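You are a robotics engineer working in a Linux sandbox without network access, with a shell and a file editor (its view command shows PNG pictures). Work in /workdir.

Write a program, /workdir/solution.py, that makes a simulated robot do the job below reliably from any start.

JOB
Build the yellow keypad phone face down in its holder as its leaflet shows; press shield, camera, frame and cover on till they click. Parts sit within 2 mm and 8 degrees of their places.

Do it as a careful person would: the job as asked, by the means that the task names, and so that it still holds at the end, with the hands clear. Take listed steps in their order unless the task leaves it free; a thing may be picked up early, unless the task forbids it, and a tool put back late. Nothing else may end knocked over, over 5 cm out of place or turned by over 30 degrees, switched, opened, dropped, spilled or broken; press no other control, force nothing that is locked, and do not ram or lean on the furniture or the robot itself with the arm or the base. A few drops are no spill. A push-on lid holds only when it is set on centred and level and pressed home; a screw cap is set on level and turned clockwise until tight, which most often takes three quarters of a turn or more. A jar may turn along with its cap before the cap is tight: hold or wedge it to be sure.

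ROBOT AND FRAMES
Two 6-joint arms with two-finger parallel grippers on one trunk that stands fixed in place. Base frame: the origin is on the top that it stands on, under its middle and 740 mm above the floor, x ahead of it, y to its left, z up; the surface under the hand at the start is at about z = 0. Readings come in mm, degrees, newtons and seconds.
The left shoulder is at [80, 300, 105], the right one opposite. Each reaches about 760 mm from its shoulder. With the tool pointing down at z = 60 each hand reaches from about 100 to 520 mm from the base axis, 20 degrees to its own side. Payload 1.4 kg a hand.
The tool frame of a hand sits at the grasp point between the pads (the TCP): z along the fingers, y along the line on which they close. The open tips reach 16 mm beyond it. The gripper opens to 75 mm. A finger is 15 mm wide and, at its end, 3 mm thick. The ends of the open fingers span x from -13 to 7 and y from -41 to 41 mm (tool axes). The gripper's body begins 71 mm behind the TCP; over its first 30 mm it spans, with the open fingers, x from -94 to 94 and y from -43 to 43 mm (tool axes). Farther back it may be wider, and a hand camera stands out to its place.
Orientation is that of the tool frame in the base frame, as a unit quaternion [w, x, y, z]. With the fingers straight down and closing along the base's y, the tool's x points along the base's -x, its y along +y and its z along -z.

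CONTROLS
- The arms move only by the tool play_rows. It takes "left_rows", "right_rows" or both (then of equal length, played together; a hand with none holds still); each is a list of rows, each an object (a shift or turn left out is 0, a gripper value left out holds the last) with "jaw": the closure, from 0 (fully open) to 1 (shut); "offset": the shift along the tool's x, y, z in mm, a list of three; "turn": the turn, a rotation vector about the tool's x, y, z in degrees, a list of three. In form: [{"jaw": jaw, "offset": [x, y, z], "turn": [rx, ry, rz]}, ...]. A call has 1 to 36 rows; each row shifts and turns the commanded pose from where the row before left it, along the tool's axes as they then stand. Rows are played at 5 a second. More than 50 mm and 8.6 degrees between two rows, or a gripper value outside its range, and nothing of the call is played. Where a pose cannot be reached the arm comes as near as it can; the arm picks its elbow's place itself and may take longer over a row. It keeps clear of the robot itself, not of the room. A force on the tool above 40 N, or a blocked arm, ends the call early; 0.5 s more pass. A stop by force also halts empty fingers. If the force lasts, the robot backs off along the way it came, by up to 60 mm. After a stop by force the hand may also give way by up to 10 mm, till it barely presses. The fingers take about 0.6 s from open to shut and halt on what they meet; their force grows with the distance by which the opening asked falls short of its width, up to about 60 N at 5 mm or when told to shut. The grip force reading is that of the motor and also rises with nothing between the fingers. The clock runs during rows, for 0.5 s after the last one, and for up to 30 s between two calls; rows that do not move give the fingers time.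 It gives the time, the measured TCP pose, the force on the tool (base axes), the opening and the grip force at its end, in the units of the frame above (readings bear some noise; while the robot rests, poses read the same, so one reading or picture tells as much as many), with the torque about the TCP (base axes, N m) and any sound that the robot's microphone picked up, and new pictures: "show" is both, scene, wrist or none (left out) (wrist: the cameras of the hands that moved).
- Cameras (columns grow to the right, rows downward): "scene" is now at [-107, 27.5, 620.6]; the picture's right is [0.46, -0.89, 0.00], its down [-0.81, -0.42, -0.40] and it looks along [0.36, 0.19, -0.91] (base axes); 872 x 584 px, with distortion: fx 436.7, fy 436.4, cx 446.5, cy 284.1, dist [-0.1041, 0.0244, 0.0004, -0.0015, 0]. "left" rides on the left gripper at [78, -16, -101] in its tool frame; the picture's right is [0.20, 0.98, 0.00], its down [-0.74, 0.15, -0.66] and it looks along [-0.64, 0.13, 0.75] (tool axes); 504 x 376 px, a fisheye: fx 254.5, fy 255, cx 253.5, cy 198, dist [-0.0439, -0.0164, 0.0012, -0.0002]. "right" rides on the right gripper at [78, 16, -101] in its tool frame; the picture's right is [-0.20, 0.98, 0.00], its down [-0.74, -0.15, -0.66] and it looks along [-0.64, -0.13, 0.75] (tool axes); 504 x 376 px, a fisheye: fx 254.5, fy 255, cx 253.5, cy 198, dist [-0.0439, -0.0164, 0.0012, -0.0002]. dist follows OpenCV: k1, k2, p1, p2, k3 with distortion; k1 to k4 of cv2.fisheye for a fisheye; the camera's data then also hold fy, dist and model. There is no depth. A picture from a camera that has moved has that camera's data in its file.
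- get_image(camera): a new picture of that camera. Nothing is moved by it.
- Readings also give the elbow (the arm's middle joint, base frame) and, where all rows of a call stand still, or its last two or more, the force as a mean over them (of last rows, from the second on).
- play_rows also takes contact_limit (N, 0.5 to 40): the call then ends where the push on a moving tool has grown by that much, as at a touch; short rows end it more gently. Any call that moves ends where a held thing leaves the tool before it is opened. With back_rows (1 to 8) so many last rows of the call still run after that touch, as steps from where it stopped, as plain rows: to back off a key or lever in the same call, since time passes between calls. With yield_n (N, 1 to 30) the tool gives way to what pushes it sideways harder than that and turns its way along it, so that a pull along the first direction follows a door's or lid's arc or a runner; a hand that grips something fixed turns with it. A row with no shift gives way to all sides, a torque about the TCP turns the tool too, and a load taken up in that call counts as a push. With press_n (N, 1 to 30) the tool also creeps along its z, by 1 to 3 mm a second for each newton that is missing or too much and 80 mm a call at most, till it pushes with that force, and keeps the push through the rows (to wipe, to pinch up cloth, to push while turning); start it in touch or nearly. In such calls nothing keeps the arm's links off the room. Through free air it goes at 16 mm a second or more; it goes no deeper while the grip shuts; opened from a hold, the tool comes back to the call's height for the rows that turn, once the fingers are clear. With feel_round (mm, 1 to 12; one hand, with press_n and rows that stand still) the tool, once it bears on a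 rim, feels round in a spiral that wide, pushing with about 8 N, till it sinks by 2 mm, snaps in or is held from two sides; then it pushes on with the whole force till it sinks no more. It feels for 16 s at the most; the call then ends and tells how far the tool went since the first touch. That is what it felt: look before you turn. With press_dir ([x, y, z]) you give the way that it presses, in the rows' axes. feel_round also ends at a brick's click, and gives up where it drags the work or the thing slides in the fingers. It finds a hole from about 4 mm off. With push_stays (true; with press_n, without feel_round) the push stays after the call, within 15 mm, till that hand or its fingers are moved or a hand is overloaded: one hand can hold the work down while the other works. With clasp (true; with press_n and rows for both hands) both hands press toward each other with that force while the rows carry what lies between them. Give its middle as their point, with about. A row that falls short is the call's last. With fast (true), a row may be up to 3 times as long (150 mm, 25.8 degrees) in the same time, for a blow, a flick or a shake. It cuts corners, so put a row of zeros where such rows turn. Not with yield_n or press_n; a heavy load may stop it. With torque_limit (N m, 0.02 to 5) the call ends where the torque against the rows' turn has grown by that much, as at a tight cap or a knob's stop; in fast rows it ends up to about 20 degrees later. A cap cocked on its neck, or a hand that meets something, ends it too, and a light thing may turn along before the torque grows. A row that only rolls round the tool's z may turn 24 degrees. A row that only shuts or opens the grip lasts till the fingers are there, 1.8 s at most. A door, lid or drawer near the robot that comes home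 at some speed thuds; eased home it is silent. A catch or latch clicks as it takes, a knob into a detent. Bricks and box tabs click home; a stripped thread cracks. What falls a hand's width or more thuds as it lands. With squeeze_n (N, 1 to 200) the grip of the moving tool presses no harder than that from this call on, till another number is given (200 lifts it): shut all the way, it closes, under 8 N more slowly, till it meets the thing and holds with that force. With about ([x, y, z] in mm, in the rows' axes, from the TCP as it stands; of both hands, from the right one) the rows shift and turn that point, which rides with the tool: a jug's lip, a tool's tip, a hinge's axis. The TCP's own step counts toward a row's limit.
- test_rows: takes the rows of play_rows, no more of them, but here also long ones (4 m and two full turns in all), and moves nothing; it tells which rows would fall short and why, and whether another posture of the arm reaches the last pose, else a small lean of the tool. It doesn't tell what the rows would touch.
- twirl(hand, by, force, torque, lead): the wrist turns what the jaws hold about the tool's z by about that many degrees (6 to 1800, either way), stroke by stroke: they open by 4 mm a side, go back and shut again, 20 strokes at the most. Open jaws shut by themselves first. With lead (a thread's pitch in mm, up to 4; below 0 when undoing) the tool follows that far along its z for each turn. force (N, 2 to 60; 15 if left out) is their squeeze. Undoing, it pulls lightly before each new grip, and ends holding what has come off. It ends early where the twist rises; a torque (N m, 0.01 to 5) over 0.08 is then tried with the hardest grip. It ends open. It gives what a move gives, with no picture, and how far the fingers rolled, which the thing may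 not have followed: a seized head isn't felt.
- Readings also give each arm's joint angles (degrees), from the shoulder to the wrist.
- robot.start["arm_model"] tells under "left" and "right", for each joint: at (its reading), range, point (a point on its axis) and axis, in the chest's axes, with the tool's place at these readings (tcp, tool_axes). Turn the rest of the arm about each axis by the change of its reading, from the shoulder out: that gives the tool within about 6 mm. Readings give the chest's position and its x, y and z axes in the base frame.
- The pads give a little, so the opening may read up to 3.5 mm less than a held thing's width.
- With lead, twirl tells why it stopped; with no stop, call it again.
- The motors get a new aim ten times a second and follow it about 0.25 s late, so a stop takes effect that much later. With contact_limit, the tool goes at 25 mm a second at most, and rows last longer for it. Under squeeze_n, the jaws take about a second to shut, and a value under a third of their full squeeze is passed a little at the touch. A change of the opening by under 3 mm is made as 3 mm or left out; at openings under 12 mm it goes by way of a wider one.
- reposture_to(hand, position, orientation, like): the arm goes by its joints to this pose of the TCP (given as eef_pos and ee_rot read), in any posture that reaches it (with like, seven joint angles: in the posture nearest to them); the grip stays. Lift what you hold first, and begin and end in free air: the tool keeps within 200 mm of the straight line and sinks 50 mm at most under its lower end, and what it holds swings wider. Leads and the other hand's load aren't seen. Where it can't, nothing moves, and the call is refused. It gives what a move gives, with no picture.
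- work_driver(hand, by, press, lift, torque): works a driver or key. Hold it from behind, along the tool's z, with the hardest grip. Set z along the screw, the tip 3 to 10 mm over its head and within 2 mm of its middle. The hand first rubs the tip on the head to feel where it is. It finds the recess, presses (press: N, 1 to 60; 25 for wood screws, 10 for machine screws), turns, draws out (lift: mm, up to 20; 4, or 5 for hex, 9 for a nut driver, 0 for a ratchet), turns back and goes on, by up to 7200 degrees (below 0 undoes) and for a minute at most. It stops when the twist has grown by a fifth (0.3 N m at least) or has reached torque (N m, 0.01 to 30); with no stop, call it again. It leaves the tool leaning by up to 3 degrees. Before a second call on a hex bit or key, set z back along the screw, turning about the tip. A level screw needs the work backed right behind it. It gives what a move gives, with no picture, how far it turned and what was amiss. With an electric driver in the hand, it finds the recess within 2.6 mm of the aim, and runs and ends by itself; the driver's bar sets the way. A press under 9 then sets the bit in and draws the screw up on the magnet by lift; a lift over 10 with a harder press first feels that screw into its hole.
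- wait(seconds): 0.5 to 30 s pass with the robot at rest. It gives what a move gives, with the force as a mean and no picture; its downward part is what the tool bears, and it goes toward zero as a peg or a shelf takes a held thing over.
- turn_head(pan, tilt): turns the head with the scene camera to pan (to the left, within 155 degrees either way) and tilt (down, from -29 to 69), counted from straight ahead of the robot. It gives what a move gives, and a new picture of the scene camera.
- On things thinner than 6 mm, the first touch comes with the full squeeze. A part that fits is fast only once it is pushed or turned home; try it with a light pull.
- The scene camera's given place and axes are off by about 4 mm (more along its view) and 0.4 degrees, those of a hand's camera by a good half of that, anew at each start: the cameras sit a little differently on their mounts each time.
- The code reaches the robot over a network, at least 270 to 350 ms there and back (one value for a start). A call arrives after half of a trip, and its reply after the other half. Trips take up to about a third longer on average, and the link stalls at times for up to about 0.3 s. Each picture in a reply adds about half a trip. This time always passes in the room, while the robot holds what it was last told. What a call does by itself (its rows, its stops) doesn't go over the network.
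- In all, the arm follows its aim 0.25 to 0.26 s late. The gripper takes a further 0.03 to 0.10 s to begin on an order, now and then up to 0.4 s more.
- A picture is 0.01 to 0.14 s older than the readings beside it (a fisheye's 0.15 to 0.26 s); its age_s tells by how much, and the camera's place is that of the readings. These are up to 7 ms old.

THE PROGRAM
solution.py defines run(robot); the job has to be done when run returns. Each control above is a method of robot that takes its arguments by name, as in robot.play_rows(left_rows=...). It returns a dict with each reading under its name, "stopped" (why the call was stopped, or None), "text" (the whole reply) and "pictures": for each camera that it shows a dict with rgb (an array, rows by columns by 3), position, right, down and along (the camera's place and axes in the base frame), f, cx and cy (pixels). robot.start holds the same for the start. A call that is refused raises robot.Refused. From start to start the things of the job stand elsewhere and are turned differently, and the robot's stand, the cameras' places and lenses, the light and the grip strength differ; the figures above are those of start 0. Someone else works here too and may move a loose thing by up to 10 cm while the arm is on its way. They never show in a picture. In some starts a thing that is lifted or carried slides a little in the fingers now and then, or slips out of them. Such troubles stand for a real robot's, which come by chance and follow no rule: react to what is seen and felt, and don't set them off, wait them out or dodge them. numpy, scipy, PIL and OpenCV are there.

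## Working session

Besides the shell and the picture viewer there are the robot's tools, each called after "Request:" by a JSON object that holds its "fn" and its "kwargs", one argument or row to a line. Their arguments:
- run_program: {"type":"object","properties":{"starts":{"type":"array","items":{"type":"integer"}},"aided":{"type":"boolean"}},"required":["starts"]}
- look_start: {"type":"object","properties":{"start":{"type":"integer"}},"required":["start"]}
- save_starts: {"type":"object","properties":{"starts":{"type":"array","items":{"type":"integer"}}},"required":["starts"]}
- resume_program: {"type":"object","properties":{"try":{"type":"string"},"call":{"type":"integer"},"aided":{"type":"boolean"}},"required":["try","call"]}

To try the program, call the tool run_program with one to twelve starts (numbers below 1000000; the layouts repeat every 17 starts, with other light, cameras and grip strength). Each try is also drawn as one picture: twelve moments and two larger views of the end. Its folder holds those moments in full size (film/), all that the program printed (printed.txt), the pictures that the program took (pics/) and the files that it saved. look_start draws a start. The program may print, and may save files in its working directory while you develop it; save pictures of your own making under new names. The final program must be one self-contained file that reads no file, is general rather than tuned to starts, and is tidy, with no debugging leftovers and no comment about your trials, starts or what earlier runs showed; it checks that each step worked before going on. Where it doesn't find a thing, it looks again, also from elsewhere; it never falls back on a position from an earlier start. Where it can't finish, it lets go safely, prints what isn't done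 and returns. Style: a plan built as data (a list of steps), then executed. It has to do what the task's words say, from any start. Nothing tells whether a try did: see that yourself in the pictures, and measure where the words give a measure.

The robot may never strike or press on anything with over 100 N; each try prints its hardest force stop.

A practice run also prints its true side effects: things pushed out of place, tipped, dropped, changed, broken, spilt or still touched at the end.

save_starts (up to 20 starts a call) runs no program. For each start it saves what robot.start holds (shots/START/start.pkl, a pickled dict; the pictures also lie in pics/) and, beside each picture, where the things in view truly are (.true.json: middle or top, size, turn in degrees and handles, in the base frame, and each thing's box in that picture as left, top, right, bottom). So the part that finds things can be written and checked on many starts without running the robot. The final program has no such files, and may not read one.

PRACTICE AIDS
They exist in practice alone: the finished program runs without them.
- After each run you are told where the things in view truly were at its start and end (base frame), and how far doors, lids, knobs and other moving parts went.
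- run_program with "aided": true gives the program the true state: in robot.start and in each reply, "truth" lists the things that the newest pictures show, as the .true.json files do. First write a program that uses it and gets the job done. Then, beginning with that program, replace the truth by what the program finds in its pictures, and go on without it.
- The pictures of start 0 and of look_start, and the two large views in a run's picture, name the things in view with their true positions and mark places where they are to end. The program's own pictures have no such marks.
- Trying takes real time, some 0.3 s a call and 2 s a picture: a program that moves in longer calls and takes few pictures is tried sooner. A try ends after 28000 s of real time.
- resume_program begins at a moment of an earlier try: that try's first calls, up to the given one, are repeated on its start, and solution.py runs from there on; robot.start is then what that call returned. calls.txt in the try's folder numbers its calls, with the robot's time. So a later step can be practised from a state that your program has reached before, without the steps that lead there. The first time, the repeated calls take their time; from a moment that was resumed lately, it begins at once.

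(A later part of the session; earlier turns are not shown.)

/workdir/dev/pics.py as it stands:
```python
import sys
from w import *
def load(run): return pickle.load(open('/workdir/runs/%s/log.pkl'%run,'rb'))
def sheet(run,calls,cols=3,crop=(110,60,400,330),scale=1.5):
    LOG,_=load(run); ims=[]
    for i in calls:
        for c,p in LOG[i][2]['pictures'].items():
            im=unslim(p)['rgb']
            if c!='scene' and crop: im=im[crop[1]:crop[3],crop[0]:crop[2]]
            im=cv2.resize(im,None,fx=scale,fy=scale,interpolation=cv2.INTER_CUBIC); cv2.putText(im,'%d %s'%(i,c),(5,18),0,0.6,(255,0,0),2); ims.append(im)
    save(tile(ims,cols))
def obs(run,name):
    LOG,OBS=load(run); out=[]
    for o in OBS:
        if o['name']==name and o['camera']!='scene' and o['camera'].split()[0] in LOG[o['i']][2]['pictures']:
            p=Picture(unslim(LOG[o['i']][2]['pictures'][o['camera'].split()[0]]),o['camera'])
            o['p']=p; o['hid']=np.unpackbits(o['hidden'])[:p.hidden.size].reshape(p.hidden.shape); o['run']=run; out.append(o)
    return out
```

```bash
cd /workdir/dev; cat src/e_things.py src/f_map.py x_dev.py
```

```text
# ---------------------------------------------------------------- the things of the job
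# Each thing's frame has its origin under its middle, x across the phone and y toward the phone's top.
# A colour is red, green and blue of the top and, if given, how bright the sides are beside it.


def shell_look():
    base, yellow, floor, ridge = (172, 135, 35, 0.85), (202, 160, 42, 0.73), 1.8, 3.8
    inner = box(0, 0, 53.5, 131.3, 0, floor, base, 6.4)
    look = ring(inner, box(0, -31.8, 41.2, 43.1, 0, floor, base, 0.01))
    look += ring(box(0, 0, 55.9, 134, 0.5, 4.4, yellow, 7.5), inner) + box(0, -64.6, 16.3, 1.3, floor, 5.1, yellow)
    look += box(0, 21.8, 35.7, 44.5, floor, floor, (24, 23, 19)) + box(0, 55.9, 9.3, 1.8, floor, floor, (113, 77, 9))
    for side in (-1, 1):
        for y in (57.3, -60.3):
            look += disc(18.1 * side, y, 4.4, floor, 5.8, yellow)
            if side * y > 0:
                look += disc(18.1 * side, y, 2.8, 6, 8.6, (157, 137, 82))
        for y in (36.2, -42.0):
            look += box(25.5 * side, y, 0.9, 9.9, floor, 5.9, yellow)
    for y, width, length, leg in ((55.8, 16, 8, 2.5), (21.1, 42, 52, 6.0), (-31.8, 45, 47, 6.1)):
        look += guides(0, y, width + 1.3, length + 1.1, leg, leg, 0.7, floor, ridge, yellow)
    return look


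def board_look():
    gold, black, top, leg = (215, 190, 85), (17, 28, 19), 1.5, 2.5
    look = box(0, 0, 48.0, 125, 0.6, top, (55, 108, 66, 0.8)) + box(7.0, 33.2, 11.8, 9.6, top, 2.5, (44, 50, 40))
    for x, y, width, length in ((-16.0, 53.0, 8, 8), (0, 53.1, 9, 9), (-16.1, 33.1, 7, 15), (1.9, -52.0, 22, 15), (7.0, 33.1, 26, 18)):
        look += guides(x, y, width + 0.8, length + 0.9, leg, leg, 1.1, top, 2.9, black) + box(x, y, 4.2, 4.3, top, top, gold)
    look += guides(0, -9.9, 26.4, 15.9, 4.3, 3.9, 1.4, top, 2.8, (169, 198, 156))
    for x in (-7.1, 0):
        for row in (-1, 0, 1):
            look += box(x, -9.9 + 3.0 * row, 2.2, 1.6, top, top, gold)
    for x, y in ((18.0, 56.8), (-18.1, -60.3)):
        look += disc(x, y, 4.3, top, top, gold) + disc(x, y, 3.5, top, top, (121, 126, 87))
    return look


def frame_look():
    grey, deck, rim, top = (74, 76, 74, 0.8), (61, 63, 59, 0.55), 4.9, 9.1
    look = ring(box(0, 0, 56.4, 134, 0.7, rim, grey, 7.9), box(0, -8.9, 50.0, 60.4, 0, rim, grey, 0.01))
    look += box(0, 18.0, 50, 7.8, 4, 5.3, deck) + box(0, -35.2, 50, 7.3, 4, 5.2, deck)
    for edge, way in ((21.4, 1), (-38.3, -1)):
        (outline, *rest), = box(0, 0, 51.7, 129.7, rim, top, grey, 5.6)
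        cut = outline[:, 1] * way < 0
        outline[cut] = np.c_[np.sign(outline[cut, 0]) * outline[:, 0].max(), np.full(cut.sum(), edge)]
        look.append((outline, *rest))
    look += guides(0, -8.7, 38.9, 57.5, 7.7, 8.3, 1.1, 5, 7.8, deck)
    for column in (-1, 0, 1):
        look += box(9.6 + 3.5 * column, 21.2, 1.6, 1.0, 5.6, 8.6, (224, 198, 84))
    for column in range(-2, 3):
        look += box(1.9 + 4.0 * column, -51.7, 0.6, 10.1, top, top, (31, 33, 31))
    return look + disc(-16.2, 53.9, 6.3, top, top, (220, 220, 175)) + disc(0, 53.9, 7.9, top, top, (69, 69, 65))


def cover_look():
    top = 7.3
    look = box(0, 0, 56.0, 134, 0.6, top, (203, 160, 41, 0.78), 8.0)
    for column in range(-2, 3):
        look += box(2.0 + 4.0 * column, -51.8, 0.4, 9.9, top, top, (24, 18, 8))
    return look + disc(-16.1, 53.6, 6.1, top, top, (210, 208, 175)) + disc(0, 53.6, 7.8, top, top, (22, 22, 19))


def keypad_look():
    rubber, dark, top = (211, 208, 198, 0.5), (30, 30, 26), 5.8
    look = box(0, 0, 45.1, 46.9, 2.2, top, rubber) + disc(0, 15.8, 11.7, top, top, dark) + disc(0, 15.7, 6.3, top, top, rubber)
    for column, row in itertools.product((-1, 0, 1), range(4)):
        look += disc(12.6 * column, 5.7 - 7.5 * row, 3.9, top, top, dark)
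    return look


def display_look():
    top = 4.1
    return (box(0, 0, 41.9, 51.9, 1.8, top, (159, 157, 152, 0.6))
            + box(0, -17.5, 21.8, 17.4, top, top, (195, 105, 35)) + box(0, -10.9, 15.9, 3.5, top, top, (150, 108, 36)))


def shield_look():
    top = 4.5
    look = box(0, 0, 25.8, 17.7, 3.7, top, (162, 162, 158, 1.2))
    for column, row in itertools.product(range(-2, 3), range(-1, 2)):
        look += disc(4.0 * column, 4.0 * row, 1.0, top, top, (19, 16, 8))
    return look


def battery_look():
    ink, top = (172, 207, 166), 5.5
    look = box(0, 0, 37.7, 55.8, 1.2, top, (60, 128, 76, 0.55)) + box(0, 25.8, 38, 4.7, top, top, (26, 26, 21))
    for column in (-1, 0, 1):
        look += box(9.5 + 3.6 * column, 27.0, 2.5, 3.5, top, top, (205, 180, 78))
    return look + box(0, 2.2, 16.4, 2.7, top, top, ink) + box(0, -1.8, 29.3, 2.7, top, top, ink)


def sim_look():
    outline, top = np.array([(25, 15), (-25, 15), (-25, -15), (19.3, -15), (25, -9.4)]) / 2, 1.4
    return [(outline, 0, top, (200, 196, 180, 0.83))] + box(-7.7, 0, 7.2, 12.6, top, top, (92, 51, 103))


def earpiece_look():
    top = 3.9
    return box(0, 0, 15.8, 7.7, 0.8, top, (70, 94, 148, 0.7)) + box(0, 0, 9.0, 5.4, top, top + 0.4, (195, 195, 184))


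def camera_look():
    top = 4.3
    return box(0, 0, 8.7, 8.8, 0.5, top, (44, 41, 36, 0.9)) + disc(0, 0, 4.5, top, top + 0.3, (44, 50, 76))


def motor_look():
    top = 4.9
    return box(0, 0, 6.4, 14.5, 0.9, top, (150, 60, 46, 0.75)) + box(0, 0, 4.1, 8.7, top, top + 0.4, (185, 181, 167))


def lamp_look():
    top = 3.9
    return box(0, 0, 7.8, 7.8, 0.5, top, (179, 175, 155, 0.8)) + disc(0, 0, 5.1, top, top + 0.3, (189, 166, 60, 1))


def speaker_look():
    top, ring_top = 4.5, 5.4
    return (box(0, 0, 21.3, 14.4, 1.0, top, (50, 46, 40, 0.8)) + disc(0, 0, 12.4, top, ring_top, (176, 145, 68))
            + disc(0, 0, 6.9, ring_top, ring_top, (77, 72, 58)))


def holder_look():
    steel, bright = (184, 186, 186, 0.26), (193, 193, 193, 0.46)
    outline = 0, 0, 68.1, 146.3
    look = box(*outline, 0, 22, (47, 61, 76, 1)) + box(*outline, 22, 22, steel) + box(0, 71.3, 17.2, 4.7, 22, 22, (130, 48, 42))
    look += guides(0, 0, 59.3, 136.7, 21.2, 20.9, 2.6, 22, 26.2, bright)
    for side in (-1, 1):
        look += box(0, 85.2 * side, 23.2, 21.2, 0, 3.6, steel) + disc(0, 86.1 * side, 8.3, 2, 5.8, bright)
    return look


def housing_rack_look():
    look = box(0, 0, 340, 159.5, 0.3, 6, (172, 153, 120, 0.62))
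    for side in (-1, 1):
        look += box(0, 44.0 * side, 330.4, 5.9, 6, 13, (195, 175, 138, 0.6))
    return look


def small_rack_look():
    look = box(0, 0, 135.5, 270, 1.0, 6, (172, 153, 120, 0.59))
    for part in PARTS.values():
        if part.rack == SMALL:
            look += box(*part.slot, part.size[0] * 4 / 5, part.size[1] * 4 / 5, 6, RACK_TOP, (154, 138, 109, 0.6))
    return look


def standing_look(look):
    """The look of a part that stands on a side along its x, with its top facing -y."""
    top = max(high for _, _, high, _ in look)
    prisms = []
    for outline, low, high, colour in look:
        width, height = np.ptp(outline, axis=0) * (1 if len(outline) == 4 else 0.9)
        middle = np.ptp(look[0][0][:, 1]) / 2
        prisms += box(0, (top - low - high) / 2, width, high - low, middle - height / 2, middle + height / 2, (*colour[:3], 0.9))
    return prisms[::-1]


@dataclass
class Part:
    size: tuple             # width, length and height of what the fingers take hold of
    look: list
    tips: tuple             # least and greatest height of the finger ends over its underside when it is held
    grips: str = "x"        # the axes along which the fingers may close to put it in its seat, best first
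    rack: str = None        # the rack that has a slot for it
    slot: tuple = None
    host: str = None        # what it goes into
    seat: tuple = None
    depth: float = 1.6      # how far the guides of the seat stand up round it
    play: float = 0.5       # how far it can shift in its seat
    room: float = 75.0      # the most that the fingers may open round it in its seat
    proud: float = 0.0      # how high it sits until it has clicked
    same: int = 360         # the least turn after which it is the same again
    squeeze: float = 20.0
    spots: tuple = ()       # where to press it home


RACK_TOP = 13.0
BIG, SMALL = "housing rack", "small rack"
PARTS = {
    "shell": Part((56, 134, 4.8), shell_look(), (0.5, 2.8), "x", BIG, (129.2, 0.3), "holder", (0, 0, 22), 2.5, play=1.0),
    "earpiece": Part((16, 8, 3.7), earpiece_look(), (0.8, 2.2), "x", SMALL, (42.1, -111.8), "shell", (0, 55.9, 1.6), room=23, same=180),
    "keypad": Part((45, 47, 5.3), keypad_look(), (1.8, 3.6), "y", SMALL, (-35.2, -90.1), "shell", (0, -31.9, 0.2), room=56),
    "display": Part((42, 52, 3.6), display_look(), (0.0, 1.9), "x", SMALL, (-35.2, -7.9), "shell", (0, 21.1, 1.6), room=45.5),
    "board": Part((48, 125, 1.3), board_look(), (-1.5, -0.2), "x", BIG, (43, 0.3), "shell", (0, -0.1, 6.15), 2.5),
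    "camera": Part((9, 9, 3.6), camera_look(), (0.8, 2.1), "x", SMALL, (42.1, -36.8), "board", (0, 53.2, 1.1), room=15, proud=1.1, same=90,
                   spots=((0, 0, 3.9),)),
    "shield": Part((26, 18, 3.6), shield_look(), (0.0, 1.8), "yx", SMALL, (42.1, -76), "board", (7, 33.2, 1.2), proud=1.2, same=180,
                   spots=((0, 0, 3.6),)),
    "motor": Part((7, 15, 4.2), motor_look(), (0.8, 2.4), "xy", SMALL, (42.1, 38.5), "board", (-16, 33.1, 1.1), same=180),
    "lamp": Part((8, 8, 3.5), lamp_look(), (0.6, 1.9), "x", SMALL, (42.1, 0.3), "board", (-16, 53.2, 1.1), room=15, same=90),
    "sim": Part((25, 15, 0.8), sim_look(), (-2.0, -0.6), "yx", SMALL, (42.1, 116.6), "board", (0, -10, 1.1), squeeze=12),
    "speaker": Part((22, 15, 4), speaker_look(), (0.3, 2.2), "yx", SMALL, (42.1, 78.6), "board", (2, -52, 1.1), same=180),
    "frame": Part((56, 134, 5), frame_look(), (0.5, 2.8), "x", BIG, (-43.4, 0.2), "shell", (0, -0.1, 4.3), 2.0, proud=1.0,
                  spots=((0, 26, 8.9), (0, -44, 8.9))),
    "battery": Part((38, 56, 4.9), battery_look(), (0.3, 2.8), "x", SMALL, (-35.2, 78.6), "frame", (0, -9, 4.9), 3.3),
    "cover": Part((56, 134, 7), cover_look(), (1.0, 4.0), "x", BIG, (-129.4, 0.2), "frame", (0, 0, 5.0), 3.0, proud=1.2,
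                  spots=((0, 0, 7), (0, 40, 7), (0, -40, 7))),
}
ON_SIDE = {name: name + " on its side" for name in ("earpiece", "camera", "lamp")}
for plain, standing in ON_SIDE.items():
    width, length, height = PARTS[plain].size
    PARTS[standing] = Part((width, height, length), standing_look(PARTS[plain].look), (length / 2 - 1.5, length / 2 + 0.5))
LOOKS = {name: part.look for name, part in PARTS.items()}
LOOKS.update({"holder": holder_look(), BIG: housing_rack_look(), SMALL: small_rack_look()})
FIXTURES = ("holder", BIG, SMALL)

# A finger's cross-sections: height over its end, near and far edge, inner and outer face.
FINGER_SECTIONS = np.array([(1.8, -6.4, 4.6, 0, 2.6), (4.8, -6.3, 7.5, 0, 3.35), (9.8, -6.2, 12.2, 0.1, 4.3),
                            (17.8, -6.2, 19.6, 0.3, 5.6), (29.8, -6.4, 30, 0.9, 7.8), (43.8, -6.4, 41.5, 1.7, 13.7),
                            (57.8, -6, 52, 2.7, 21), (73.8, -6, 52, 2.7, 27)])
PALM = np.array([(x, y, z) for x in (10, 45) for y in (-52, 52) for z in (70, 125)], float)


def finger_section(height, width, side):
    """The corners of one finger's cross-section, in the hand's frame."""
    near, far, inner, outer = (np.interp(height, FINGER_SECTIONS[:, 0], column) for column in FINGER_SECTIONS.T[1:])
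    corners = np.array([(near, inner), (far, inner), (far, outer), (near, outer)]) + (0, width / 2)
    return (corners * (1, side))[::side]


def fingers_look(width):
    return [(finger_section(height + 0.5, width, side), height, height + 1, (42, 42, 43, 1))
            for side in (-1, 1) for height in FINGER_SECTIONS[0, 0] + np.arange(50)]
# ---------------------------------------------------------------- the map


def doubt_of(*sigmas):
    return np.diag(np.array(sigmas, float) ** 2)


class Map:
    """Where everything is: a tree of frames and the errors of the arms' readings, under one Kalman filter.

    A frame's error is a small step in its own axes. The frame None is the robot's base.
    """

    def __init__(self):
        self.state, self.cov = np.zeros(0), np.zeros((0, 0))
        self.slots, self.parents, self.places, self.arms = {}, {}, {}, {}

    def reserve(self, name, doubt):
        """Gives a name its slot in the state, with errors that depend on nothing else."""
        if name not in self.slots:
            self.slots[name] = slice(len(self.state), len(self.state) + len(doubt))
            self.state, self.cov = np.pad(self.state, (0, len(doubt))), np.pad(self.cov, (0, len(doubt)))
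        slot = self.slots[name]
        self.cov[slot], self.cov[:, slot] = 0, 0
        self.cov[slot, slot] = doubt
        return slot

    def put(self, name, parent, place, doubt):
        self.reserve(name, doubt)
        self.parents[name], self.places[name] = parent, place

    def forget(self, name):
        del self.parents[name], self.places[name]

    def children(self, name):
        return [child for child, parent in self.parents.items() if parent == name]

    def locate(self, name):
        """A frame's pose, and how its error depends on the state."""
        slope = np.zeros((6, len(self.state)))
        if name is None:
            return np.eye(4), slope
        if name in self.arms:
            place, slope[:, self.slots[name]] = self.arms[name].true_pose()
            return place, slope
        outer, slope = self.locate(self.parents[name])
        slope = adjoint(inv(self.places[name])) @ slope
        slope[:, self.slots[name]] += np.eye(6)
        return outer @ self.places[name], slope

    def between(self, outer, name):
        (origin, outer_slope), (place, slope) = self.locate(outer), self.locate(name)
        place = inv(origin) @ place
        return place, slope - adjoint(inv(place)) @ outer_slope

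    def pose(self, name, outer=None):
        return self.between(outer, name)[0]

    def hand_to(self, name, parent):
        """From now on the frame rides with another parent."""
        place, slope = self.between(parent, name)
        change = np.eye(len(self.state))
        change[self.slots[name]] = slope
        self.cov = change @ self.cov @ change.T
        self.parents[name], self.places[name] = parent, place

    def loosen(self, name, doubt):
        self.cov[self.slots[name], self.slots[name]] += doubt

    def fade(self, indices, share, doubt):
        """Some errors are partly drawn anew."""
        self.state[indices] *= share
        self.cov[indices] *= share
        self.cov[:, indices] *= share
        self.cov[indices, indices] += (1 - share * share) * doubt

    def learn(self, slope, doubt, step, information):
        """Takes in a finding: something with this slope and doubt was corrected by `step` on that information."""
        gain = self.cov @ slope.T @ np.linalg.inv(doubt)
        self.cov = self.cov - gain @ (doubt - np.linalg.inv(np.linalg.inv(doubt) + information)) @ gain.T
        self.cov = (self.cov + self.cov.T) / 2
        self.state += gain @ step
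        for name in self.places:
            self.places[name] = self.places[name] @ nudge(self.state[self.slots[name]])
            self.state[self.slots[name]] = 0

    def measure(self, outer, name, place, sigmas):
        """Takes in that a frame has this pose in another, within so much on each axis."""
        guess, slope = self.between(outer, name)
        doubt = slope @ self.cov @ slope.T + 1e-6 * np.eye(6)
        information = np.linalg.inv(doubt_of(*sigmas))
        step = np.linalg.solve(np.linalg.inv(doubt) + information, information @ step_of(inv(guess) @ place))
        self.learn(slope, doubt, step, information)
# ---- development harness
import pickle, time, traceback, copy
np.set_printoptions(linewidth=220,suppress=True,precision=2)
NAMES={'shell':'front shell','keypad':'rubber keypad','display':'display module','earpiece':'blue earpiece','board':'circuit board','lamp':'torch lamp','motor':'vibration motor','speaker':'ringer speaker','sim':'sim card','battery':'green battery','shield':'shield can','camera':'square camera','frame':'inner frame','cover':'battery cover'}
LOG=[]; TRUTH={}; LINES=[]
def slim(o):
    d={k:v for k,v in o.items() if k!='pictures'}
    d['pictures']={c:dict(p,rgb=cv2.imencode('.png',np.asarray(p['rgb']))[1].tobytes()) for c,p in (o.get('pictures') or {}).items()}
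    return d
def say(*a):
    LINES.append('[%d] '%(len(LOG)-1)+' '.join(('%.2f'%x if isinstance(x,float) else str(x)) for x in a))
class Spy:
    def __init__(s,robot):
        s._r=robot; s.start=robot.start; s.Refused=robot.Refused; LOG.append(('start',{},slim(robot.start))); s._t(robot.start)
    def _t(s,o):
        for t in o.get('truth') or []: TRUTH[t['name']]=t
    def __getattr__(s,n):
        def f(**k):
            o=getattr(s._r,n)(**k); LOG.append((n,k,slim(o))); s._t(o); return o
        return f
OBS=[]
_observe=observe
def observe(world,picture,name,hidden,without=None,*a,**k):
    g=world.pose(name,picture.camera); snap=(dict(world.parents),dict(world.places)); n0=len(LINES)
    f=_observe(world,picture,name,hidden,without,*a,**k)
    if not world.arms: return f
    OBS.append(dict(i=len(LOG)-1,camera=picture.camera,name=name,without=without,guess=g,fit=(f.place,f.information,f.match,f.seen),snap=snap,root=world.pose(root_of(world,name),picture.camera),hidden=None if hidden is None else np.packbits(hidden)))
    if f.seen>0: say('   see',name,'m',f.match,'l',f.likeness,'v',f.seen,'s',float(getattr(f,'surprise',0)),step_of(inv(g)@f.place))
    return f
def finish():
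    say('END cpu',time.process_time())
    open('lines.txt','w').write('\n'.join(LINES)+'\n'); pickle.dump((LOG,OBS),open('log.pkl','wb'))
def tpose(t): return flat(*t['centre'][:2],t['foot_top_z'][0],t['yaw'])
def sounds(o): return [l for l in o['text'].split('\n') if not l.startswith(('left','right','time','chest','head'))]
def err(h,goal): return np.r_[h.place[:3,3]-goal[:3,3],rotvec(h.place[:3,:3]@goal[:3,:3].T)]
def true(name):
    t=TRUTH.get(NAMES.get(name.split()[0]),{}); return [t.get(k) for k in('centre','foot_top_z','yaw','tilt')]
_run=run
def experiment(robot): _run(robot)
def run(real):
    robot=Spy(real)
    try: experiment(robot)
    except Exception: print(traceback.format_exc()[-500:]); say(traceback.format_exc())
    finish()
```

```bash
cd /workdir/dev; cat src/b_shape.py src/c_vision.py; cat ins2.log | tail -30; pgrep -af python
```

```text
# ---------------------------------------------------------------- shapes


def box(x, y, width, length, low, high, colour, radius=0.0):
    """An upright prism over a rectangle, with rounded corners if a radius is given."""
    outline = []
    for quarter, (sx, sy) in enumerate([(1, 1), (-1, 1), (-1, -1), (1, -1)]):
        for angle in np.radians(90 * quarter + np.linspace(0, 90, 5 if radius else 1)):
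            outline.append((x + sx * (width / 2 - radius) + radius * np.cos(angle),
                            y + sy * (length / 2 - radius) + radius * np.sin(angle)))
    return [(np.array(outline), low, high, colour)]


def disc(x, y, diameter, low, high, colour):
    angles = np.linspace(0, 2 * np.pi, 14, endpoint=False)
    return [(np.c_[x + diameter / 2 * np.cos(angles), y + diameter / 2 * np.sin(angles)], low, high, colour)]


def ring(outer, inner):
    """The wall between two outlines that have the same number of corners."""
    (out, low, high, colour), (hole, *_) = outer[0], inner[0]
    return [(np.r_[out, out[:1], hole[:1], hole[::-1]], low, high, colour)]


def guides(x, y, width, length, leg_x, leg_y, thick, low, high, colour):
    """Four corner brackets round a seat."""
    prisms = []
    for sx in (-1, 1):
        for sy in (-1, 1):
            prisms += box(x + sx * (width - leg_x) / 2, y + sy * (length + thick) / 2, leg_x, thick, low, high, colour)
            prisms += box(x + sx * (width + thick) / 2, y + sy * (length - leg_y) / 2, thick, leg_y, low, high, colour)
    return prisms


def moved(prisms, x, y, z, yaw=0.0):
    spin = turn("z", yaw)[:2, :2]
    return [(outline @ spin.T + (x, y), low + z, high + z, colour) for outline, low, high, colour in prisms]


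class Shape:
    """Prisms broken into coloured faces, in the order in which a view from above paints them."""

    def __init__(self, prisms, level=None):
        self.level = np.median([high for _, _, high, _ in prisms]) if level is None else level
        floors = sorted({high for outline, _, high, _ in prisms if np.ptp(outline, axis=0).min() > 20})
        faces = []
        for order, (outline, low, high, colour) in enumerate(prisms):
            top, side = colour[:3], np.multiply(colour[:3], colour[3] if len(colour) > 3 else 0.8)
            faces.append(((high, 1, order), np.c_[outline, np.full(len(outline), high)], top, (0, 0, 1)))
            cuts = [low] + [z for z in floors if low < z < high] + [high] if high > low else []
            for z0, z1 in zip(cuts, cuts[1:]):
                for (ax, ay), (bx, by) in zip(outline.tolist(), np.roll(outline, -1, axis=0).tolist()):
                    corners = [(ax, ay, z0), (bx, by, z0), (bx, by, z1), (ax, ay, z1)]
                    faces.append(((z1, 0, order), corners, side, (by - ay, ax - bx, 0)))
        faces.sort(key=lambda face: face[0])
        self.points = np.concatenate([face[1] for face in faces])
        self.ends = np.cumsum([0] + [len(face[1]) for face in faces])
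        self.normals = np.array([face[3] for face in faces], float)
        self.low, self.high = self.points.min(0), self.points.max(0)
        squares = self.normals ** 2 / ((self.normals ** 2).sum(1, keepdims=True) + 1e-9)
        heights = np.add.reduceat(self.points[:, 2], self.ends[:-1]) / np.diff(self.ends)
        self.inks = (np.c_[[face[2] for face in faces], np.full(len(faces), 255)].tolist(),
                     np.c_[255 * squares[:, :2], 6 * heights].tolist())
# ---------------------------------------------------------------- pictures

OPPONENT = np.array([[0.22, 0.22, 0.22], [0.7, -0.7, 0.0], [0.35, 0.35, -0.7]], np.float32)
FINE = 3        # a model is painted this much finer than it is compared
SOFT = 1.1      # the lens's blur in pixels
CREASE = 0.18    # how much light is lost for each mm that a spot lies under its surroundings
HALO = 4.0      # how far those surroundings reach
RIDGE = 3.0     # how firmly the sides keep their usual brightness
TRUST = 0.1     # neighbouring cells are far from independent witnesses


class Picture:
    """One picture with its lens; `hidden` marks the pixels that show nothing of the table."""

    def __init__(self, data, camera):
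        self.camera = camera
        self.rgb = np.asarray(data["rgb"], np.float32)
        self.read = pose(data["position"], upright([data["right"], data["down"], data["along"]]))
        self.focal = np.array([data["f"], data.get("fy", data["f"])])
        self.centre = np.array([data["cx"], data["cy"]])
        self.dist = np.array(data["dist"], float)
        self.fisheye = data["model"] == "fisheye"
        self.hidden = np.zeros(self.rgb.shape[:2], np.uint8)
        if self.fisheye:
            rows, columns = np.indices(self.hidden.shape)
            self.hidden[np.hypot(columns - self.centre[0], rows - self.centre[1]) > 0.93 * self.focal[0]] = 1

    def project(self, points):
        """Pixels of points given in the camera's frame."""
        k = self.dist
        if self.fisheye:
            radius = np.hypot(points[..., 0], points[..., 1]) + 1e-9
            angle = np.minimum(np.arctan2(radius, points[..., 2]), 1.4)
            a2 = angle * angle
            bent = angle * (1 + a2 * (k[0] + a2 * (k[1] + a2 * (k[2] + a2 * k[3]))))
            return points[..., :2] * (bent / radius)[..., None] * self.focal + self.centre
        depth = np.maximum(points[..., 2], 1.0)
        x, y = np.clip(points[..., 0] / depth, -1.6, 1.6), np.clip(points[..., 1] / depth, -1.6, 1.6)
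        r2 = x * x + y * y
        bent = 1 + r2 * (k[0] + r2 * (k[1] + r2 * k[4]))
        return np.stack([x * bent + 2 * k[2] * x * y + k[3] * (r2 + 2 * x * x),
                         y * bent + k[2] * (r2 + 2 * y * y) + 2 * k[3] * x * y], -1) * self.focal + self.centre

    def outline(self, points):
        """The pixels covered by the convex hull of points given in the camera's frame."""
        hull = cv2.convexHull((points[:, :2] / np.maximum(points[:, 2:], 1.0)).astype(np.float32))[:, 0]
        edge = np.concatenate([np.linspace(a, b, 8, endpoint=False) for a, b in zip(hull, np.roll(hull, -1, 0))])
        pixels = self.project(np.c_[edge, np.ones(len(edge))])
        return cv2.fillPoly(np.zeros_like(self.hidden), [np.round(pixels * 16).astype(np.int32)], 1, shift=4)


@dataclass
class Painting:
    """A model on a sheet; all values are weighted by the share of the cell that it covers."""
    colours: np.ndarray
    cover: np.ndarray
    sides: np.ndarray       # upright faces that look along x and along y
    heights: np.ndarray


class Sheet:
    """A rectangle of a level plane in some thing's frame, on which picture and model are compared."""

    def __init__(self, low, high, level, cell):
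        self.cell, self.level = cell, level
        self.size = (np.ceil((np.subtract(high[:2], low[:2])) / cell / 4) * 4).astype(int)
        self.origin = (np.add(high[:2], low[:2]) - (self.size - 1) * cell) / 2

    def points(self, stride, rim=0):
        """The middles of blocks of cells."""
        x, y = ((np.arange(-rim, n // stride + rim) * stride + (stride - 1) / 2) * self.cell + o
                for n, o in zip(self.size, self.origin))
        return np.stack(np.broadcast_arrays(x[None, :], y[:, None], self.level), -1)

    def sample(self, picture, thing, hidden=None):
        """The picture laid on the sheet and where it is valid; `thing` is in the camera's frame."""
        pixels = picture.project(carry(thing, self.points(4, rim=1))).astype(np.float32)
        pixels = np.ascontiguousarray(cv2.resize(pixels, None, fx=4, fy=4)[4:-4, 4:-4])
        hidden = picture.hidden if hidden is None else picture.hidden | hidden
        image = cv2.remap(picture.rgb, pixels, None, cv2.INTER_LINEAR, borderMode=cv2.BORDER_REPLICATE)
        valid = cv2.remap(1 - hidden, pixels, None, cv2.INTER_NEAREST)
        return image, valid.astype(np.float32)

    def paint(self, shape, eye, place=None):
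        """The shape as seen from the eye."""
        place = np.eye(4) if place is None else place
        points = carry(place, shape.points)
        spots = eye[:2] + (points[:, :2] - eye[:2]) * ((eye[2] - self.level) / np.maximum(eye[2] - points[:, 2:], 5))
        spots = np.round((((spots - self.origin) / self.cell + 0.5) * FINE - 0.5) * 16).astype(np.int32)
        facing = np.einsum("ij,ij->i", shape.normals, carry(inv(place), eye) - shape.points[shape.ends[:-1]]) > 0
        facing &= (np.maximum.reduceat(spots, shape.ends[:-1]) > 0).all(1)
        facing &= (np.minimum.reduceat(spots, shape.ends[:-1]) < self.size * FINE * 16).all(1)
        layers = []
        for inks in shape.inks:
            canvas = np.zeros((self.size[1] * FINE, self.size[0] * FINE, len(inks[0])), np.uint8)
            for face in np.flatnonzero(facing):
                cv2.fillPoly(canvas, [spots[shape.ends[face]:shape.ends[face + 1]]], inks[face], shift=4)
            layers.append(cv2.resize(canvas, tuple(self.size), interpolation=cv2.INTER_AREA).astype(np.float32))
        cover = layers[0][..., 3] / 255
        return Painting(layers[0][..., :3], cover, layers[1][..., :2] / 255, layers[1][..., 2] / 6 - float(inv(place)[2, 3]) * cover)


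def blur(image, sigma):
    return cv2.GaussianBlur(image, (0, 0), sigma, borderType=cv2.BORDER_REPLICATE)


def spread(image, weight, sigma):
    """Local weighted mean of an image."""
    return blur(image * weight[..., None], sigma) / (blur(weight, sigma) + 1e-4)[..., None]


def contrast(image, valid, floor=2.5):
    """Edges of brightness and colour, each scaled to the contrast around it."""
    colours = image @ OPPONENT.T
    band = spread(colours, valid, 0.8) - spread(colours, valid, 3.0)
    energy = blur((band * band).sum(-1) * valid, 3.5) / (blur(valid, 3.5) + 1e-4)
    return band * (valid / np.sqrt(energy + floor * floor))[..., None]


def grain(image, valid, floor=1.5):
    """The way the edges run, whatever their sign: a vector at twice their angle, 1 long where they are clear."""
    gy, gx = np.gradient(spread(image @ OPPONENT.T, valid, 0.6), axis=(0, 1))
    xx, yy, xy = (gx * gx).sum(-1), (gy * gy).sum(-1), (gx * gy).sum(-1)
    return np.dstack([xx - yy, 2 * xy]) * (~grow(valid < 0.5, 1) / (xx + yy + floor * floor))[..., None]


def outline_grain(cover):
    """The grain of a painting's outline, weighted by its sharpness, and the way that it faces in quarter turns."""
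    gy, gx = np.gradient(blur(cover, 0.7))
    return np.dstack([gx * gx - gy * gy, 2 * gx * gy]), np.round(np.arctan2(gy, gx) / np.pi * 2) % 4


def agreement(one, other):
    """Local correlation of two contrast images."""
    return blur((one * other).sum(-1), 3.0) / np.sqrt(
        blur((one * one).sum(-1), 3.0) * blur((other * other).sum(-1), 3.0) + 1e-2)


def grow(mask, cells):
    kernel = cv2.getStructuringElement(cv2.MORPH_ELLIPSE, (2 * cells + 1, 2 * cells + 1))
    return cv2.dilate(mask.astype(np.uint8), kernel).astype(bool)


def lit(colours, inside, image):
    """Colours in the light that the picture shows round each cell."""
    shown, painted = (cv2.blur(layer * inside[..., None], (31, 31)) for layer in (image, colours))
    gain = (shown + 0.05 * shown.mean((0, 1)) + 1e-3) / (painted + 0.05 * painted.mean((0, 1)) + 1e-3)
    mean = gain.mean(-1, keepdims=True)
    return colours * np.clip(gain, mean / 1.15, mean * 1.15)


def dress(front, back, image, valid, cell, soft):
    """The painted thing in the picture's light before what is behind it, and what is behind it alone."""
    through = 1 - front.cover
    outside = ~grow(front.cover + (back.cover if back else 0) > 0.01, 3) * valid
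    mean = (image * outside[..., None]).sum((0, 1)) / (outside.sum() + 1e-3)
    bare = spread(image - mean, outside, 4.0) + mean
    heights = front.heights + (back.heights * through if back else 0)
    shade = np.exp(-CREASE * np.clip(blur(heights, HALO / cell) - heights, 0, 1.5))[..., None]
    if back:
        clear = (back.cover > 0.99) * ~grow(front.cover > 0.01, 1) * valid
        bare = lit(back.colours * shade, clear, image) + bare * (1 - back.cover[..., None])
    colours = lit(front.colours * shade, (front.cover > 0.99) * valid, image)
    model = blur(np.minimum(colours + bare * through[..., None], 255), soft)
    shares = np.dstack([front.cover - front.sides.sum(-1), front.sides]) / (front.cover[..., None] + 1e-3)
    brightness = colours.mean(-1, keepdims=True)
    basis = (blur(brightness * shares, soft) * valid[..., None]).reshape(-1, 3)
    ridge = RIDGE * float(brightness.max() + 1) ** 2 * np.eye(3)
    gains = np.linalg.solve(basis.T @ basis + ridge, basis.T @ (image - model).mean(-1).ravel())
    colours *= 1 + (shares @ gains.astype(np.float32))[..., None]
    return blur(np.minimum(colours + bare * through[..., None], 255), soft), blur(np.minimum(bare, 255), soft)


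def likeness(front, image, valid, soft):
    """How surely an image shows this very painting, by its inner pattern and its outline; 1 at best."""
    whole = (front.cover > 0.99).astype(np.float32)
    inside, painted = whole * valid * (blur(front.cover, soft) >= 0.8), spread(front.colours, whole, soft)
    seen, drawn = ((spread(colours, inside, 0.6) - spread(colours, inside, 3.0)) * inside[..., None]
                   for colours in (image @ OPPONENT.T, painted @ OPPONENT.T))
    light = (image.sum(-1) * inside).sum() / ((painted.sum(-1) * inside).sum() + 1e-3)
    shared, power = (seen * drawn).sum(), (drawn * drawn).sum()
    pattern = shared / np.sqrt((seen * seen).sum() * power + 1e-3) * np.clip(2 * shared / (power * light + 1e-3), 0, 1)
    outline, facing = outline_grain(front.cover)
    support, weight = (grain(image, valid) * outline).sum(-1), np.linalg.norm(outline, axis=-1) * ~grow(valid < 0.5, 1)
    sides = [support[facing == way].sum() / weight[facing == way].sum() for way in range(4)
             if weight[facing == way].sum() > 0.04 * weight.sum()]
    return float(2 * pattern + support.sum() / (weight.sum() + 1e-6) + min(sides, default=0)) / 4


@dataclass
class Fit:
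    place: np.ndarray        # the thing's pose in the camera's frame
    information: np.ndarray  # what the picture told about that pose
    match: float = 0.0       # 1 where picture and model agree fully
    seen: float = 0.0        # the share of the thing's edges that is in view
    likeness: float = 0.0    # how surely it is this thing and no other
    surprise: float = 0.0    # how far it lies from the guess, in standard deviations
    taken: bool = False      # whether the map has accepted it


def fit(picture, shape, guess, doubt, cell, start=None, hidden=None, window=None, backdrop=None, rounds=9):
    """Aligns a shape with the picture.

    `guess` is its pose in the camera's frame and `doubt` the covariance of that guess in its own frame.
    `backdrop` is the shape and pose of what it lies on.
    """
    low, high = (shape.low, shape.high) if window is None else window
    margin = 10 * cell + 0.8 * max(shape.high[2] - shape.level, min(shape.level - shape.low[2], 8))
    sheet = Sheet(np.subtract(low, margin), np.add(high, margin), shape.level, cell)
    blocks = sheet.points(4).reshape(-1, 3)
    thing, firm = guess if start is None else start, np.linalg.inv(doubt)
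    soft = max(0.5, SOFT * np.linalg.norm(carry(thing, blocks.mean(0))) / picture.focal[0] / cell)
    for index in range(rounds):
        eye = inv(thing)[:3, 3]
        if index % 3 == 0:
            front = sheet.paint(shape, eye)
        back = backdrop and sheet.paint(backdrop[0], eye, inv(thing) @ backdrop[1])
        image, valid = sheet.sample(picture, thing, hidden)
        if back:
            ceiling = shape.high[2] + 2 + np.abs((inv(backdrop[1]) @ thing)[2, :2]) @ shape.high[:2]
            valid *= ~grow(back.heights > ceiling, 1)
        model, bare = dress(front, back, image, valid, cell, soft)
        seen, drawn, use = contrast(image, valid), contrast(model, valid), grow(front.cover > 0.01, 3) * ~grow(valid < 0.5, 1)
        weight = use * (0.03 + np.clip(agreement(seen, drawn), 0, 1) ** 2)
        gy, gx = np.gradient(drawn, axis=(0, 1))
        error = drawn - seen
        sums = np.stack([(a * b).sum(-1) * weight for a, b in
                         ((gx, gx), (gx, gy), (gy, gy), (gx, error), (gy, error))], -1).astype(np.float32)
        sums = sums.reshape(sheet.size[1] // 4, 4, sheet.size[0] // 4, 4, 5).sum((1, 3)).reshape(-1, 5)
        keep = sums[:, 0] + sums[:, 2] > 1e-4
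        sums, spots = sums[keep], blocks[keep]
        motion = np.zeros((len(spots), 3, 6))
        motion[:, :, :3] = np.eye(3)
        motion[:, :, 3:] = np.cross(np.eye(3)[None], spots[:, None]).transpose(0, 2, 1) * np.pi / 180
        slant = (spots - eye)[:, :2] / (spots - eye)[:, 2:]
        flow = (motion[:, :2] - slant[..., None] * motion[:, 2:]) / cell
        information = np.einsum("nia,nij,njb->ab", flow, sums[:, [[0, 1], [1, 2]]], flow, optimize=True) * TRUST
        pull = np.einsum("nia,ni->a", flow, sums[:, 3:]) * TRUST
        step = np.linalg.solve(information + firm, 1.3 * pull - firm @ step_of(inv(guess) @ thing))
        thing = thing @ nudge(step)
        if index >= 3 and np.abs(flow @ step).max(initial=0) < 0.06:
            break
    if backdrop:
        bare = contrast(bare, valid)
        seen, drawn = seen - bare, drawn - bare
    power = (drawn * drawn).sum(-1) * use
    match = (agreement(seen, drawn) * power).sum() / (power.sum() + 1e-3)
    edges = np.abs(np.gradient(front.colours, axis=(0, 1))).sum((0, 3)).clip(0, 60)
    share = (valid * edges).sum() / (edges.sum() + 1e-3)
    return Fit(thing, information, float(match), float(share), likeness(front, image, valid, soft) * min(1.0, share / 0.6))


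def search(picture, shape, guess, reach, yaws, cell, hidden=None, count=1, lean=np.eye(4)):
    """Slides and turns a shape, leaning as given, in the plane of a guess; the best (score, pose) pairs, best first."""
    radius = np.hypot(*np.maximum(-shape.low, shape.high)[:2]) + 6 * cell
    field = Sheet(np.full(2, -reach - radius), np.full(2, reach + radius), shape.level, cell)
    image, valid = field.sample(picture, guess, hidden)
    if not valid.any():
        return []
    seen, edges = contrast(image, valid), grain(image, valid)
    energy = (seen * seen).sum(-1) + 0.35
    eye = inv(guess)[:3, 3]
    soft = max(0.4, SOFT * np.linalg.norm(eye) / picture.focal[0] / cell)
    found = []
    for yaw in yaws:
        posture = flat(0, 0, 0, yaw) @ lean
        extent = np.minimum(np.abs(carry(posture, shape.points)).max(0) + 5 * cell, radius)
        patch = Sheet(-extent, extent, shape.level, cell)
        front = patch.paint(shape, eye, posture)
        inside, outline = (front.cover > 0.99).astype(np.float32), outline_grain(front.cover)[0]
        drawn = contrast(spread(front.colours, inside, soft), inside)
        power = (drawn * drawn).sum(-1) + 1e-6
        level = np.maximum(cv2.matchTemplate(energy, power / power.sum(), cv2.TM_CCORR), 0.35)
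        scores = 0.55 * cv2.matchTemplate(seen, drawn / power.sum(), cv2.TM_CCORR) / np.sqrt(level)
        scores += 0.45 * cv2.matchTemplate(edges, outline / (np.linalg.norm(outline, axis=-1).sum() + 1e-6), cv2.TM_CCORR)
        rows, columns = np.indices(scores.shape)
        x, y = columns * cell + field.origin[0] - patch.origin[0], rows * cell + field.origin[1] - patch.origin[1]
        scores[np.maximum(np.abs(x), np.abs(y)) > reach] = -1
        for _ in range(count):
            best = np.unravel_index(scores.argmax(), scores.shape)
            found.append((float(scores[best]), guess @ pose((x[best], y[best], 0)) @ posture))
            scores[np.hypot(x - x[best], y - y[best]) < radius / 2] = -1
    distinct = []
    for score, thing in sorted(found, key=lambda pair: -pair[0]):
        if all(np.linalg.norm(thing[:3, 3] - other[:3, 3]) > radius / 2 for _, other in distinct):
            distinct.append((score, thing))
    return distinct[:count]
     BAD 017_start7 65 [ 0.24 -0.73  0.93 -4.57  2.28 -6.25] [0.85 0.69] [[24.0, 30.0], -98.0, 18]
     BAD 020_start8 108 [0.02 1.01 1.26 5.64 0.27 1.45] [0.95 0.84] [[24.0, 30.0], -89.0, 17]
     BAD 020_start8 120 [ 0.04  0.99  1.24  5.44 -0.85  1.09] [0.95 0.84] [[24.0, 30.0], -89.0, 17]
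keypad 13 mean [ 0.04 -0.09 -0.1  -0.04 -0.31 -0.04] sd [0.18 0.16 0.11 0.28 0.39 0.15] max z 0.09 max xy 0.34 [0.96 0.93]
     BAD 020_start1 99 [-0.52  0.09  0.81 -0.09  1.3  -0.15] [0.96 0.94] [[22.0, 29.0], -90.0, 2]
display 13 mean [ 0.12 -0.11  0.01  0.11 -0.13  0.05] sd [0.14 0.24 0.35 0.24 0.24 0.19] max z 0.35 max xy 0.50 [0.91 0.77]
board 8 mean [-0.06  0.29 -0.03 -0.51 -0.24  0.1 ] sd [0.16 0.39 0.33 0.34 0.31 0.19] max z 0.55 max xy 0.95 [0.88 0.65]
     BAD 017_start7 138 [ 0.11  0.27  0.73  0.29 -0.27 -0.06] [0.89 0.67] [[28.0, 33.0], -90.0, 1]
camera 14 mean [ 0.03 -0.26 -0.04 -1.09 -1.47 -0.03] sd [0.21 0.36 0.71 5.   2.33 2.06] max z 1.16 max xy 0.76 [0.88 0.54]
shield 11 mean [-0.08 -0.1  -0.25 -0.23  0.13  0.09] sd [0.24 0.27 0.58 0.57 0.72 0.5 ] max z 0.54 max xy 0.52 [0.95 0.88]
     BAD 017_start7 224 [ 3.18 -1.05  0.46 -0.12 -3.9   0.29] [0.95 0.81] [[29.0, 35.0], -90.0, 5]
     BAD 017_start7 239 [ 3.59 -0.68 -0.34  0.6  -3.87  0.58] [0.96 0.9 ] [[29.0, 35.0], -90.0, 5]
motor 25 mean [0.13 0.07 0.41 0.34 0.39 0.11] sd [0.29 0.29 0.14 0.51 1.3  0.45] max z 0.72 max xy 0.57 [0.95 0.85]
     BAD 017_start11 283 [ 0.18 -0.25  0.85  1.87 -1.43 -0.49] [0.96 0.88] [[29.0, 35.0], -90.0, 10]
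     BAD 017_start7 259 [ 0.19 -1.32  1.03 -2.75  1.73  1.99] [0.95 0.83] [[29.0, 36.0], -89.0, 7]
     BAD 020_start1 385 [-0.21  1.77  1.69  4.91  1.2  -0.77] [0.93 0.83] [[29.0, 38.0], -89.0, 18]
     BAD 020_start1 646 [-0.27  1.54  1.77  5.55  1.9  -1.6 ] [0.94 0.83] [[29.0, 38.0], -89.0, 18]
     BAD 020_start14 300 [ 0.21 -1.38  1.15 -5.18  1.11  3.32] [0.94 0.85] [[29.0, 36.0], -86.0, 7]
     BAD 020_start14 341 [ 0.31 -0.53  0.91 -4.26 -0.54  1.71] [0.95 0.86] [[29.0, 35.0], -88.0, 5]
     BAD 020_start14 588 [ 0.03 -0.18  0.9  -3.45  1.48  1.85] [0.96 0.87] [[29.0, 35.0], -88.0, 5]
lamp 17 mean [ 0.09 -0.02  0.64  0.33 -0.53 -0.15] sd [0.22 0.38 0.13 1.18 1.54 0.75] max z 0.86 max xy 0.60 [0.96 0.79]
     BAD 020_start1 898 [-0.91  0.89  1.77  2.98  2.38 -9.78] [0.93 0.81] [[29.0, 36.0], 170.0, 15]
     BAD 020_start1 1048 [ 0.55  0.84  1.69  1.66 -1.47  9.84] [0.93 0.81] [[29.0, 35.0], -172.0, 16]
sim 4 mean [ 0.21 -0.03  0.08  1.41  0.62  0.27] sd [0.08 0.11 0.14 1.14 0.72 0.7 ] max z 0.25 max xy 0.32 [0.94 0.75]
speaker 2 mean [ 0.    0.03  0.13 -0.5   0.22  1.53] sd [0.07 0.34 0.12 0.32 0.72 0.01] max z 0.25 max xy 0.37 [0.95 0.79]
     BAD 017_start0 376 [-1.87  0.4   0.4   0.    4.01 -0.99] [0.91 0.7 ] [[29.0, 36.0], -90.0, 5]
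     BAD 017_start11 364 [ 1.02 -0.03  0.54 -0.7  -2.98  0.56] [0.95 0.76] [[29.0, 36.0], -90.0, 5]
frame 8 mean [-0.18  0.38 -0.44 -0.07 -0.08 -0.18] sd [0.35 0.35 0.51 0.27 0.43 0.19] max z 0.81 max xy 0.97 [0.89 0.55]
battery 4 mean [ 0.02  0.05  0.02 -0.52 -0.52  0.03] sd [0.16 0.12 0.15 0.07 0.46 0.18] max z 0.22 max xy 0.29 [0.89 0.64]
cover 8 mean [-0.23  0.1  -0.4  -0.11 -0.07 -0.34] sd [0.53 0.49 0.91 0.29 0.46 0.39] max z 1.22 max xy 1.47 [0.91 0.79]
```

```bash
cd /workdir/dev; cat pl.py; cat ins1.py; cat d2.py; ls /workdir /workdir/runs 2>/dev/null | head -60; nproc; free -g
```

```text
# planner on all layouts, with the true places
from rp import *
import sys, multiprocessing as mp
T=pickle.load(open('db/truth.pkl','rb'))
HY={**{s:170 for s in(0,2,10,13)},**{s:-30 for s in(1,4,7,9,11,16)},**{s:-130 for s in(3,6,8,12,14,15)},5:-80}
def rigid(a,b):
    a,b=np.array(a,float),np.array(b,float); ma,mb=a.mean(0),b.mean(0); H=(b-mb).T@(a-ma); y=np.degrees(np.arctan2(H[1,0]-H[0,1],H[0,0]+H[1,1])); return flat(*(mb-turn('z',y)[:2,:2]@ma),0,y)
def bench_for(s):
    B=Bench(Fake(pickle.load(open(f'/workdir/shots/{s}/start.pkl','rb')))); W=B.world; W.put('holder',None,flat(345,HY[s],0,-90),np.eye(6))
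    for h in B.hands: h.permits=lambda g:min(x.distance(carry(g,(0,0,100))) for x in B.hands)>150
    for r in(BIG,SMALL):
        ns=[n for n,p in PARTS.items() if p.rack==r and n not in('display','shield','lamp')]; k=[n for n in ns if NAMES[n] in T[s]]
        W.put(r,None,rigid([PARTS[n].slot for n in k],[T[s][NAMES[n]]['centre'][:2] for n in k]),np.eye(6))
        for n in ns: W.put(n,r,flat(*PARTS[n].slot,13),np.eye(6))
    return B,W
def job(s):
    B,W=bench_for(s); out=[]
    for n,p in PARTS.items():
        if not p.host: continue
        po=n
        if n not in W.places:
            t=T[s].get(NAMES[n])
            if not t: continue
            P=tpose(t)
            if t['tilt']>60: po=ON_SIDE[n]
            elif t['tilt']:
                best=None; R=Relief(W); u=underside(n,1.5)
                for a in range(0,360,5):
                    Q=pose((*t['centre'][:2],t['centre'][2]-p.size[2]/2),turn((np.cos(np.radians(a)),np.sin(np.radians(a)),0),t['tilt'])@turn('z',t['yaw'])); z=carry(Q,underside(n))[:,2]; g=R.gaps(Q,u)
                    e=abs(z.min()-t['foot_top_z'][0])+2*max(0,-g.min())
                    if best is None or e<best[0]: best=e,Q
                P=best[1]
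            W.put(po,None,P,np.eye(6))
        for hop in range(3):
            t0=time.time(); m=Planner(B,po,Counter()).plan(); dt=time.time()-t0
            if m is None: out.append(f'{po}: NONE {dt:.0f}s'); break
            g=m.grasp; pit=np.degrees(np.arcsin(g.hold[2,0]))
            if m.cost>22 or not m.berth.seat or hop or dt>3: out.append(f'{po}:{m.hand.side[0]}{"xy"[g.kind[0]]} p{pit:.0f} o{g.opening-PARTS[po].size[g.kind[0]]:.0f} z{g.hold[2,3]:.1f} c{m.cost:.0f}'+('' if m.berth.seat else f' ->{m.berth.host[0]}{m.berth.place[:2,3].round()}')+(f' {dt:.0f}s' if dt>2 else ''))
            if m.berth.seat: break
            W.forget(po); po=n; W.put(n,m.berth.host,flat(*m.berth.place[:2,3],6 if m.berth.place[2,3]<12 else 13,yaw_of(m.berth.place)),np.eye(6))
        W.put(n,p.host,flat(*p.seat),np.eye(6))
    return f'{s}: '+' | '.join(out)
if __name__=='__main__':
    with mp.Pool(2) as P: print('\n'.join(P.map(job,[int(a) for a in sys.argv[1:]] or range(17),1)))
import os; os.environ['OMP_NUM_THREADS']=os.environ['OPENBLAS_NUM_THREADS']='1'
from w import *
import multiprocessing as mp,sys
cv2.setNumThreads(1)
def say(*a): pass
def evaluate(e):
    name=e['name']; part=PARTS[name]
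    if len(e['views'])<2: return None
    parents,places=e['views'][-1]['snap']; W=Map(); W.put('holder',None,np.eye(4),np.zeros((6,6)))
    def add(host):
        for n,p in parents.items():
            if p==host:
                P=PARTS[n]; spin=np.round(yaw_of(places[n])/P.same)*P.same
                proud=P.proud*(n==name)
                if n==name:
                    tilt=np.degrees(TILT/np.array(P.size[1::-1]))
                    W.put(n,host,flat(*P.seat[:2],P.seat[2]+proud,spin),doubt_of(1,1,1,*tilt,2*np.degrees(1.2/max(P.size[:2]))))
                else: W.put(n,host,flat(*places[n][:2,3],P.seat[2],yaw_of(places[n])),doubt_of(.3,.3,.03,.02,.02,.3))
                add(n)
    add('holder'); res=[]
    for v in e['views']:
        p=Picture(unslim(v['pic']),v['camera']); hid=np.unpackbits(v['hidden'])[:p.hidden.size].reshape(p.hidden.shape)
        W.put(v['camera'],None,inv(v['root']),doubt_of(.7,.7,.7,.25,.25,.25))
        st=stack_of(W,name)
        for lo,up in zip(st,st[1:]): observe(W,p,lo,hid,without=up)
        f=observe(W,p,name,hid,slack=SHIFTED); res.append((f.match,f.likeness))
    lie=step_of(lie_of(W,name)); lie[2]-=part.proud
    return e['run'],e['i'],name,lie,np.mean(res,0),e['truth'],e['old']
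TILT=float(sys.argv[1]) if len(sys.argv)>1 else 1.2
if __name__=='__main__':
    E=sum((pickle.load(open(f,'rb')) for f in sorted(glob.glob('db/ins_*.pkl'))),[])
    with mp.Pool(2) as P: R=[r for r in P.map(evaluate,E,4) if r]
    pickle.dump(R,open('db/insres.pkl','wb'))
    for n in PARTS:
        G=[r for r in R if r[2]==n and r[5][3]==0]; 
        if G: A=np.array([r[3] for r in G]); print(n,len(G),'mean',A.mean(0),'sd',A.std(0),'max z %.2f'%A[:,2].max(),'max xy %.2f'%np.abs(A[:,:2]).max(),np.mean([r[4] for r in G],0))
        for r in R:
            if r[2]==n and r[5][3]!=0: print('     BAD',r[0],r[1],r[3],r[4],r[5][1:])
from pics import *
run,a,b=sys.argv[1],int(sys.argv[2]),int(sys.argv[3])
LOG,OBS=load(run); st=LOG[0][2]
for side in('left','right'):
    ch=Chain(st,side); cmd=ch.hand(ch.rest-SAG)@inv(HAND); ang=ch.rest; aim=ang-SAG
    for i,(n,k,o) in enumerate(LOG[:b+1]):
        rows=k.get(side+'_rows')
        if n!='play_rows' or not rows: continue
        aims=[]
        for r in rows:
            cmd=cmd@nudge(np.r_[r.get('offset',[0,0,0]),r.get('turn',[0,0,0])]); 
            if i>=a-1: 
                aim=ch.solve(cmd@HAND,aim if i>=a else np.array(o[side+'_joint angles'])[ch.joints]); aims.append(aim)
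        new=np.array(o[side+'_joint angles'])[ch.joints]
        if i>=a: print(i,side[0],len(rows),'moved',new-ang,'edge-was',aims[max(-2,-len(aims))]-ang,'end-new',aims[-1]-new,np.array(o[side+'_eef_pos']),o[side+'_contact_force'],o[side+'_width'])
        ang=new
        if o['stopped'] or 'out of reach' in o['text']: cmd=ch.hand(new-SAG)@inv(HAND)
/workdir:
__pycache__
dev
pics
runs
shots
solution.py
start0
tmp

/workdir/runs:
002_start1
003_start1
004_start10
005_start13
006_start7
007_start0
007_start1
007_start3
008_start0
008_start1
008_start10
008_start12
008_start13
008_start14
008_start2
008_start3
008_start4
008_start5
008_start6
008_start8
009_start0
010_start0
010_start9
011_start0
011_start3
012_start10
012_start3
012_start9
013_start0
013_start3
013_start7
013_start9
014_start0
014_start3
014_start9
015_start13
015_start3
015_start7
015_start9
016_start0
016_start13
016_start3
016_start7
016_start9
017_start0
017_start11
017_start12
017_start3
2
               total        used        free      shared  buff/cache   available
Mem:               3           0           3           0           0           3
Swap:              0           0           0
```

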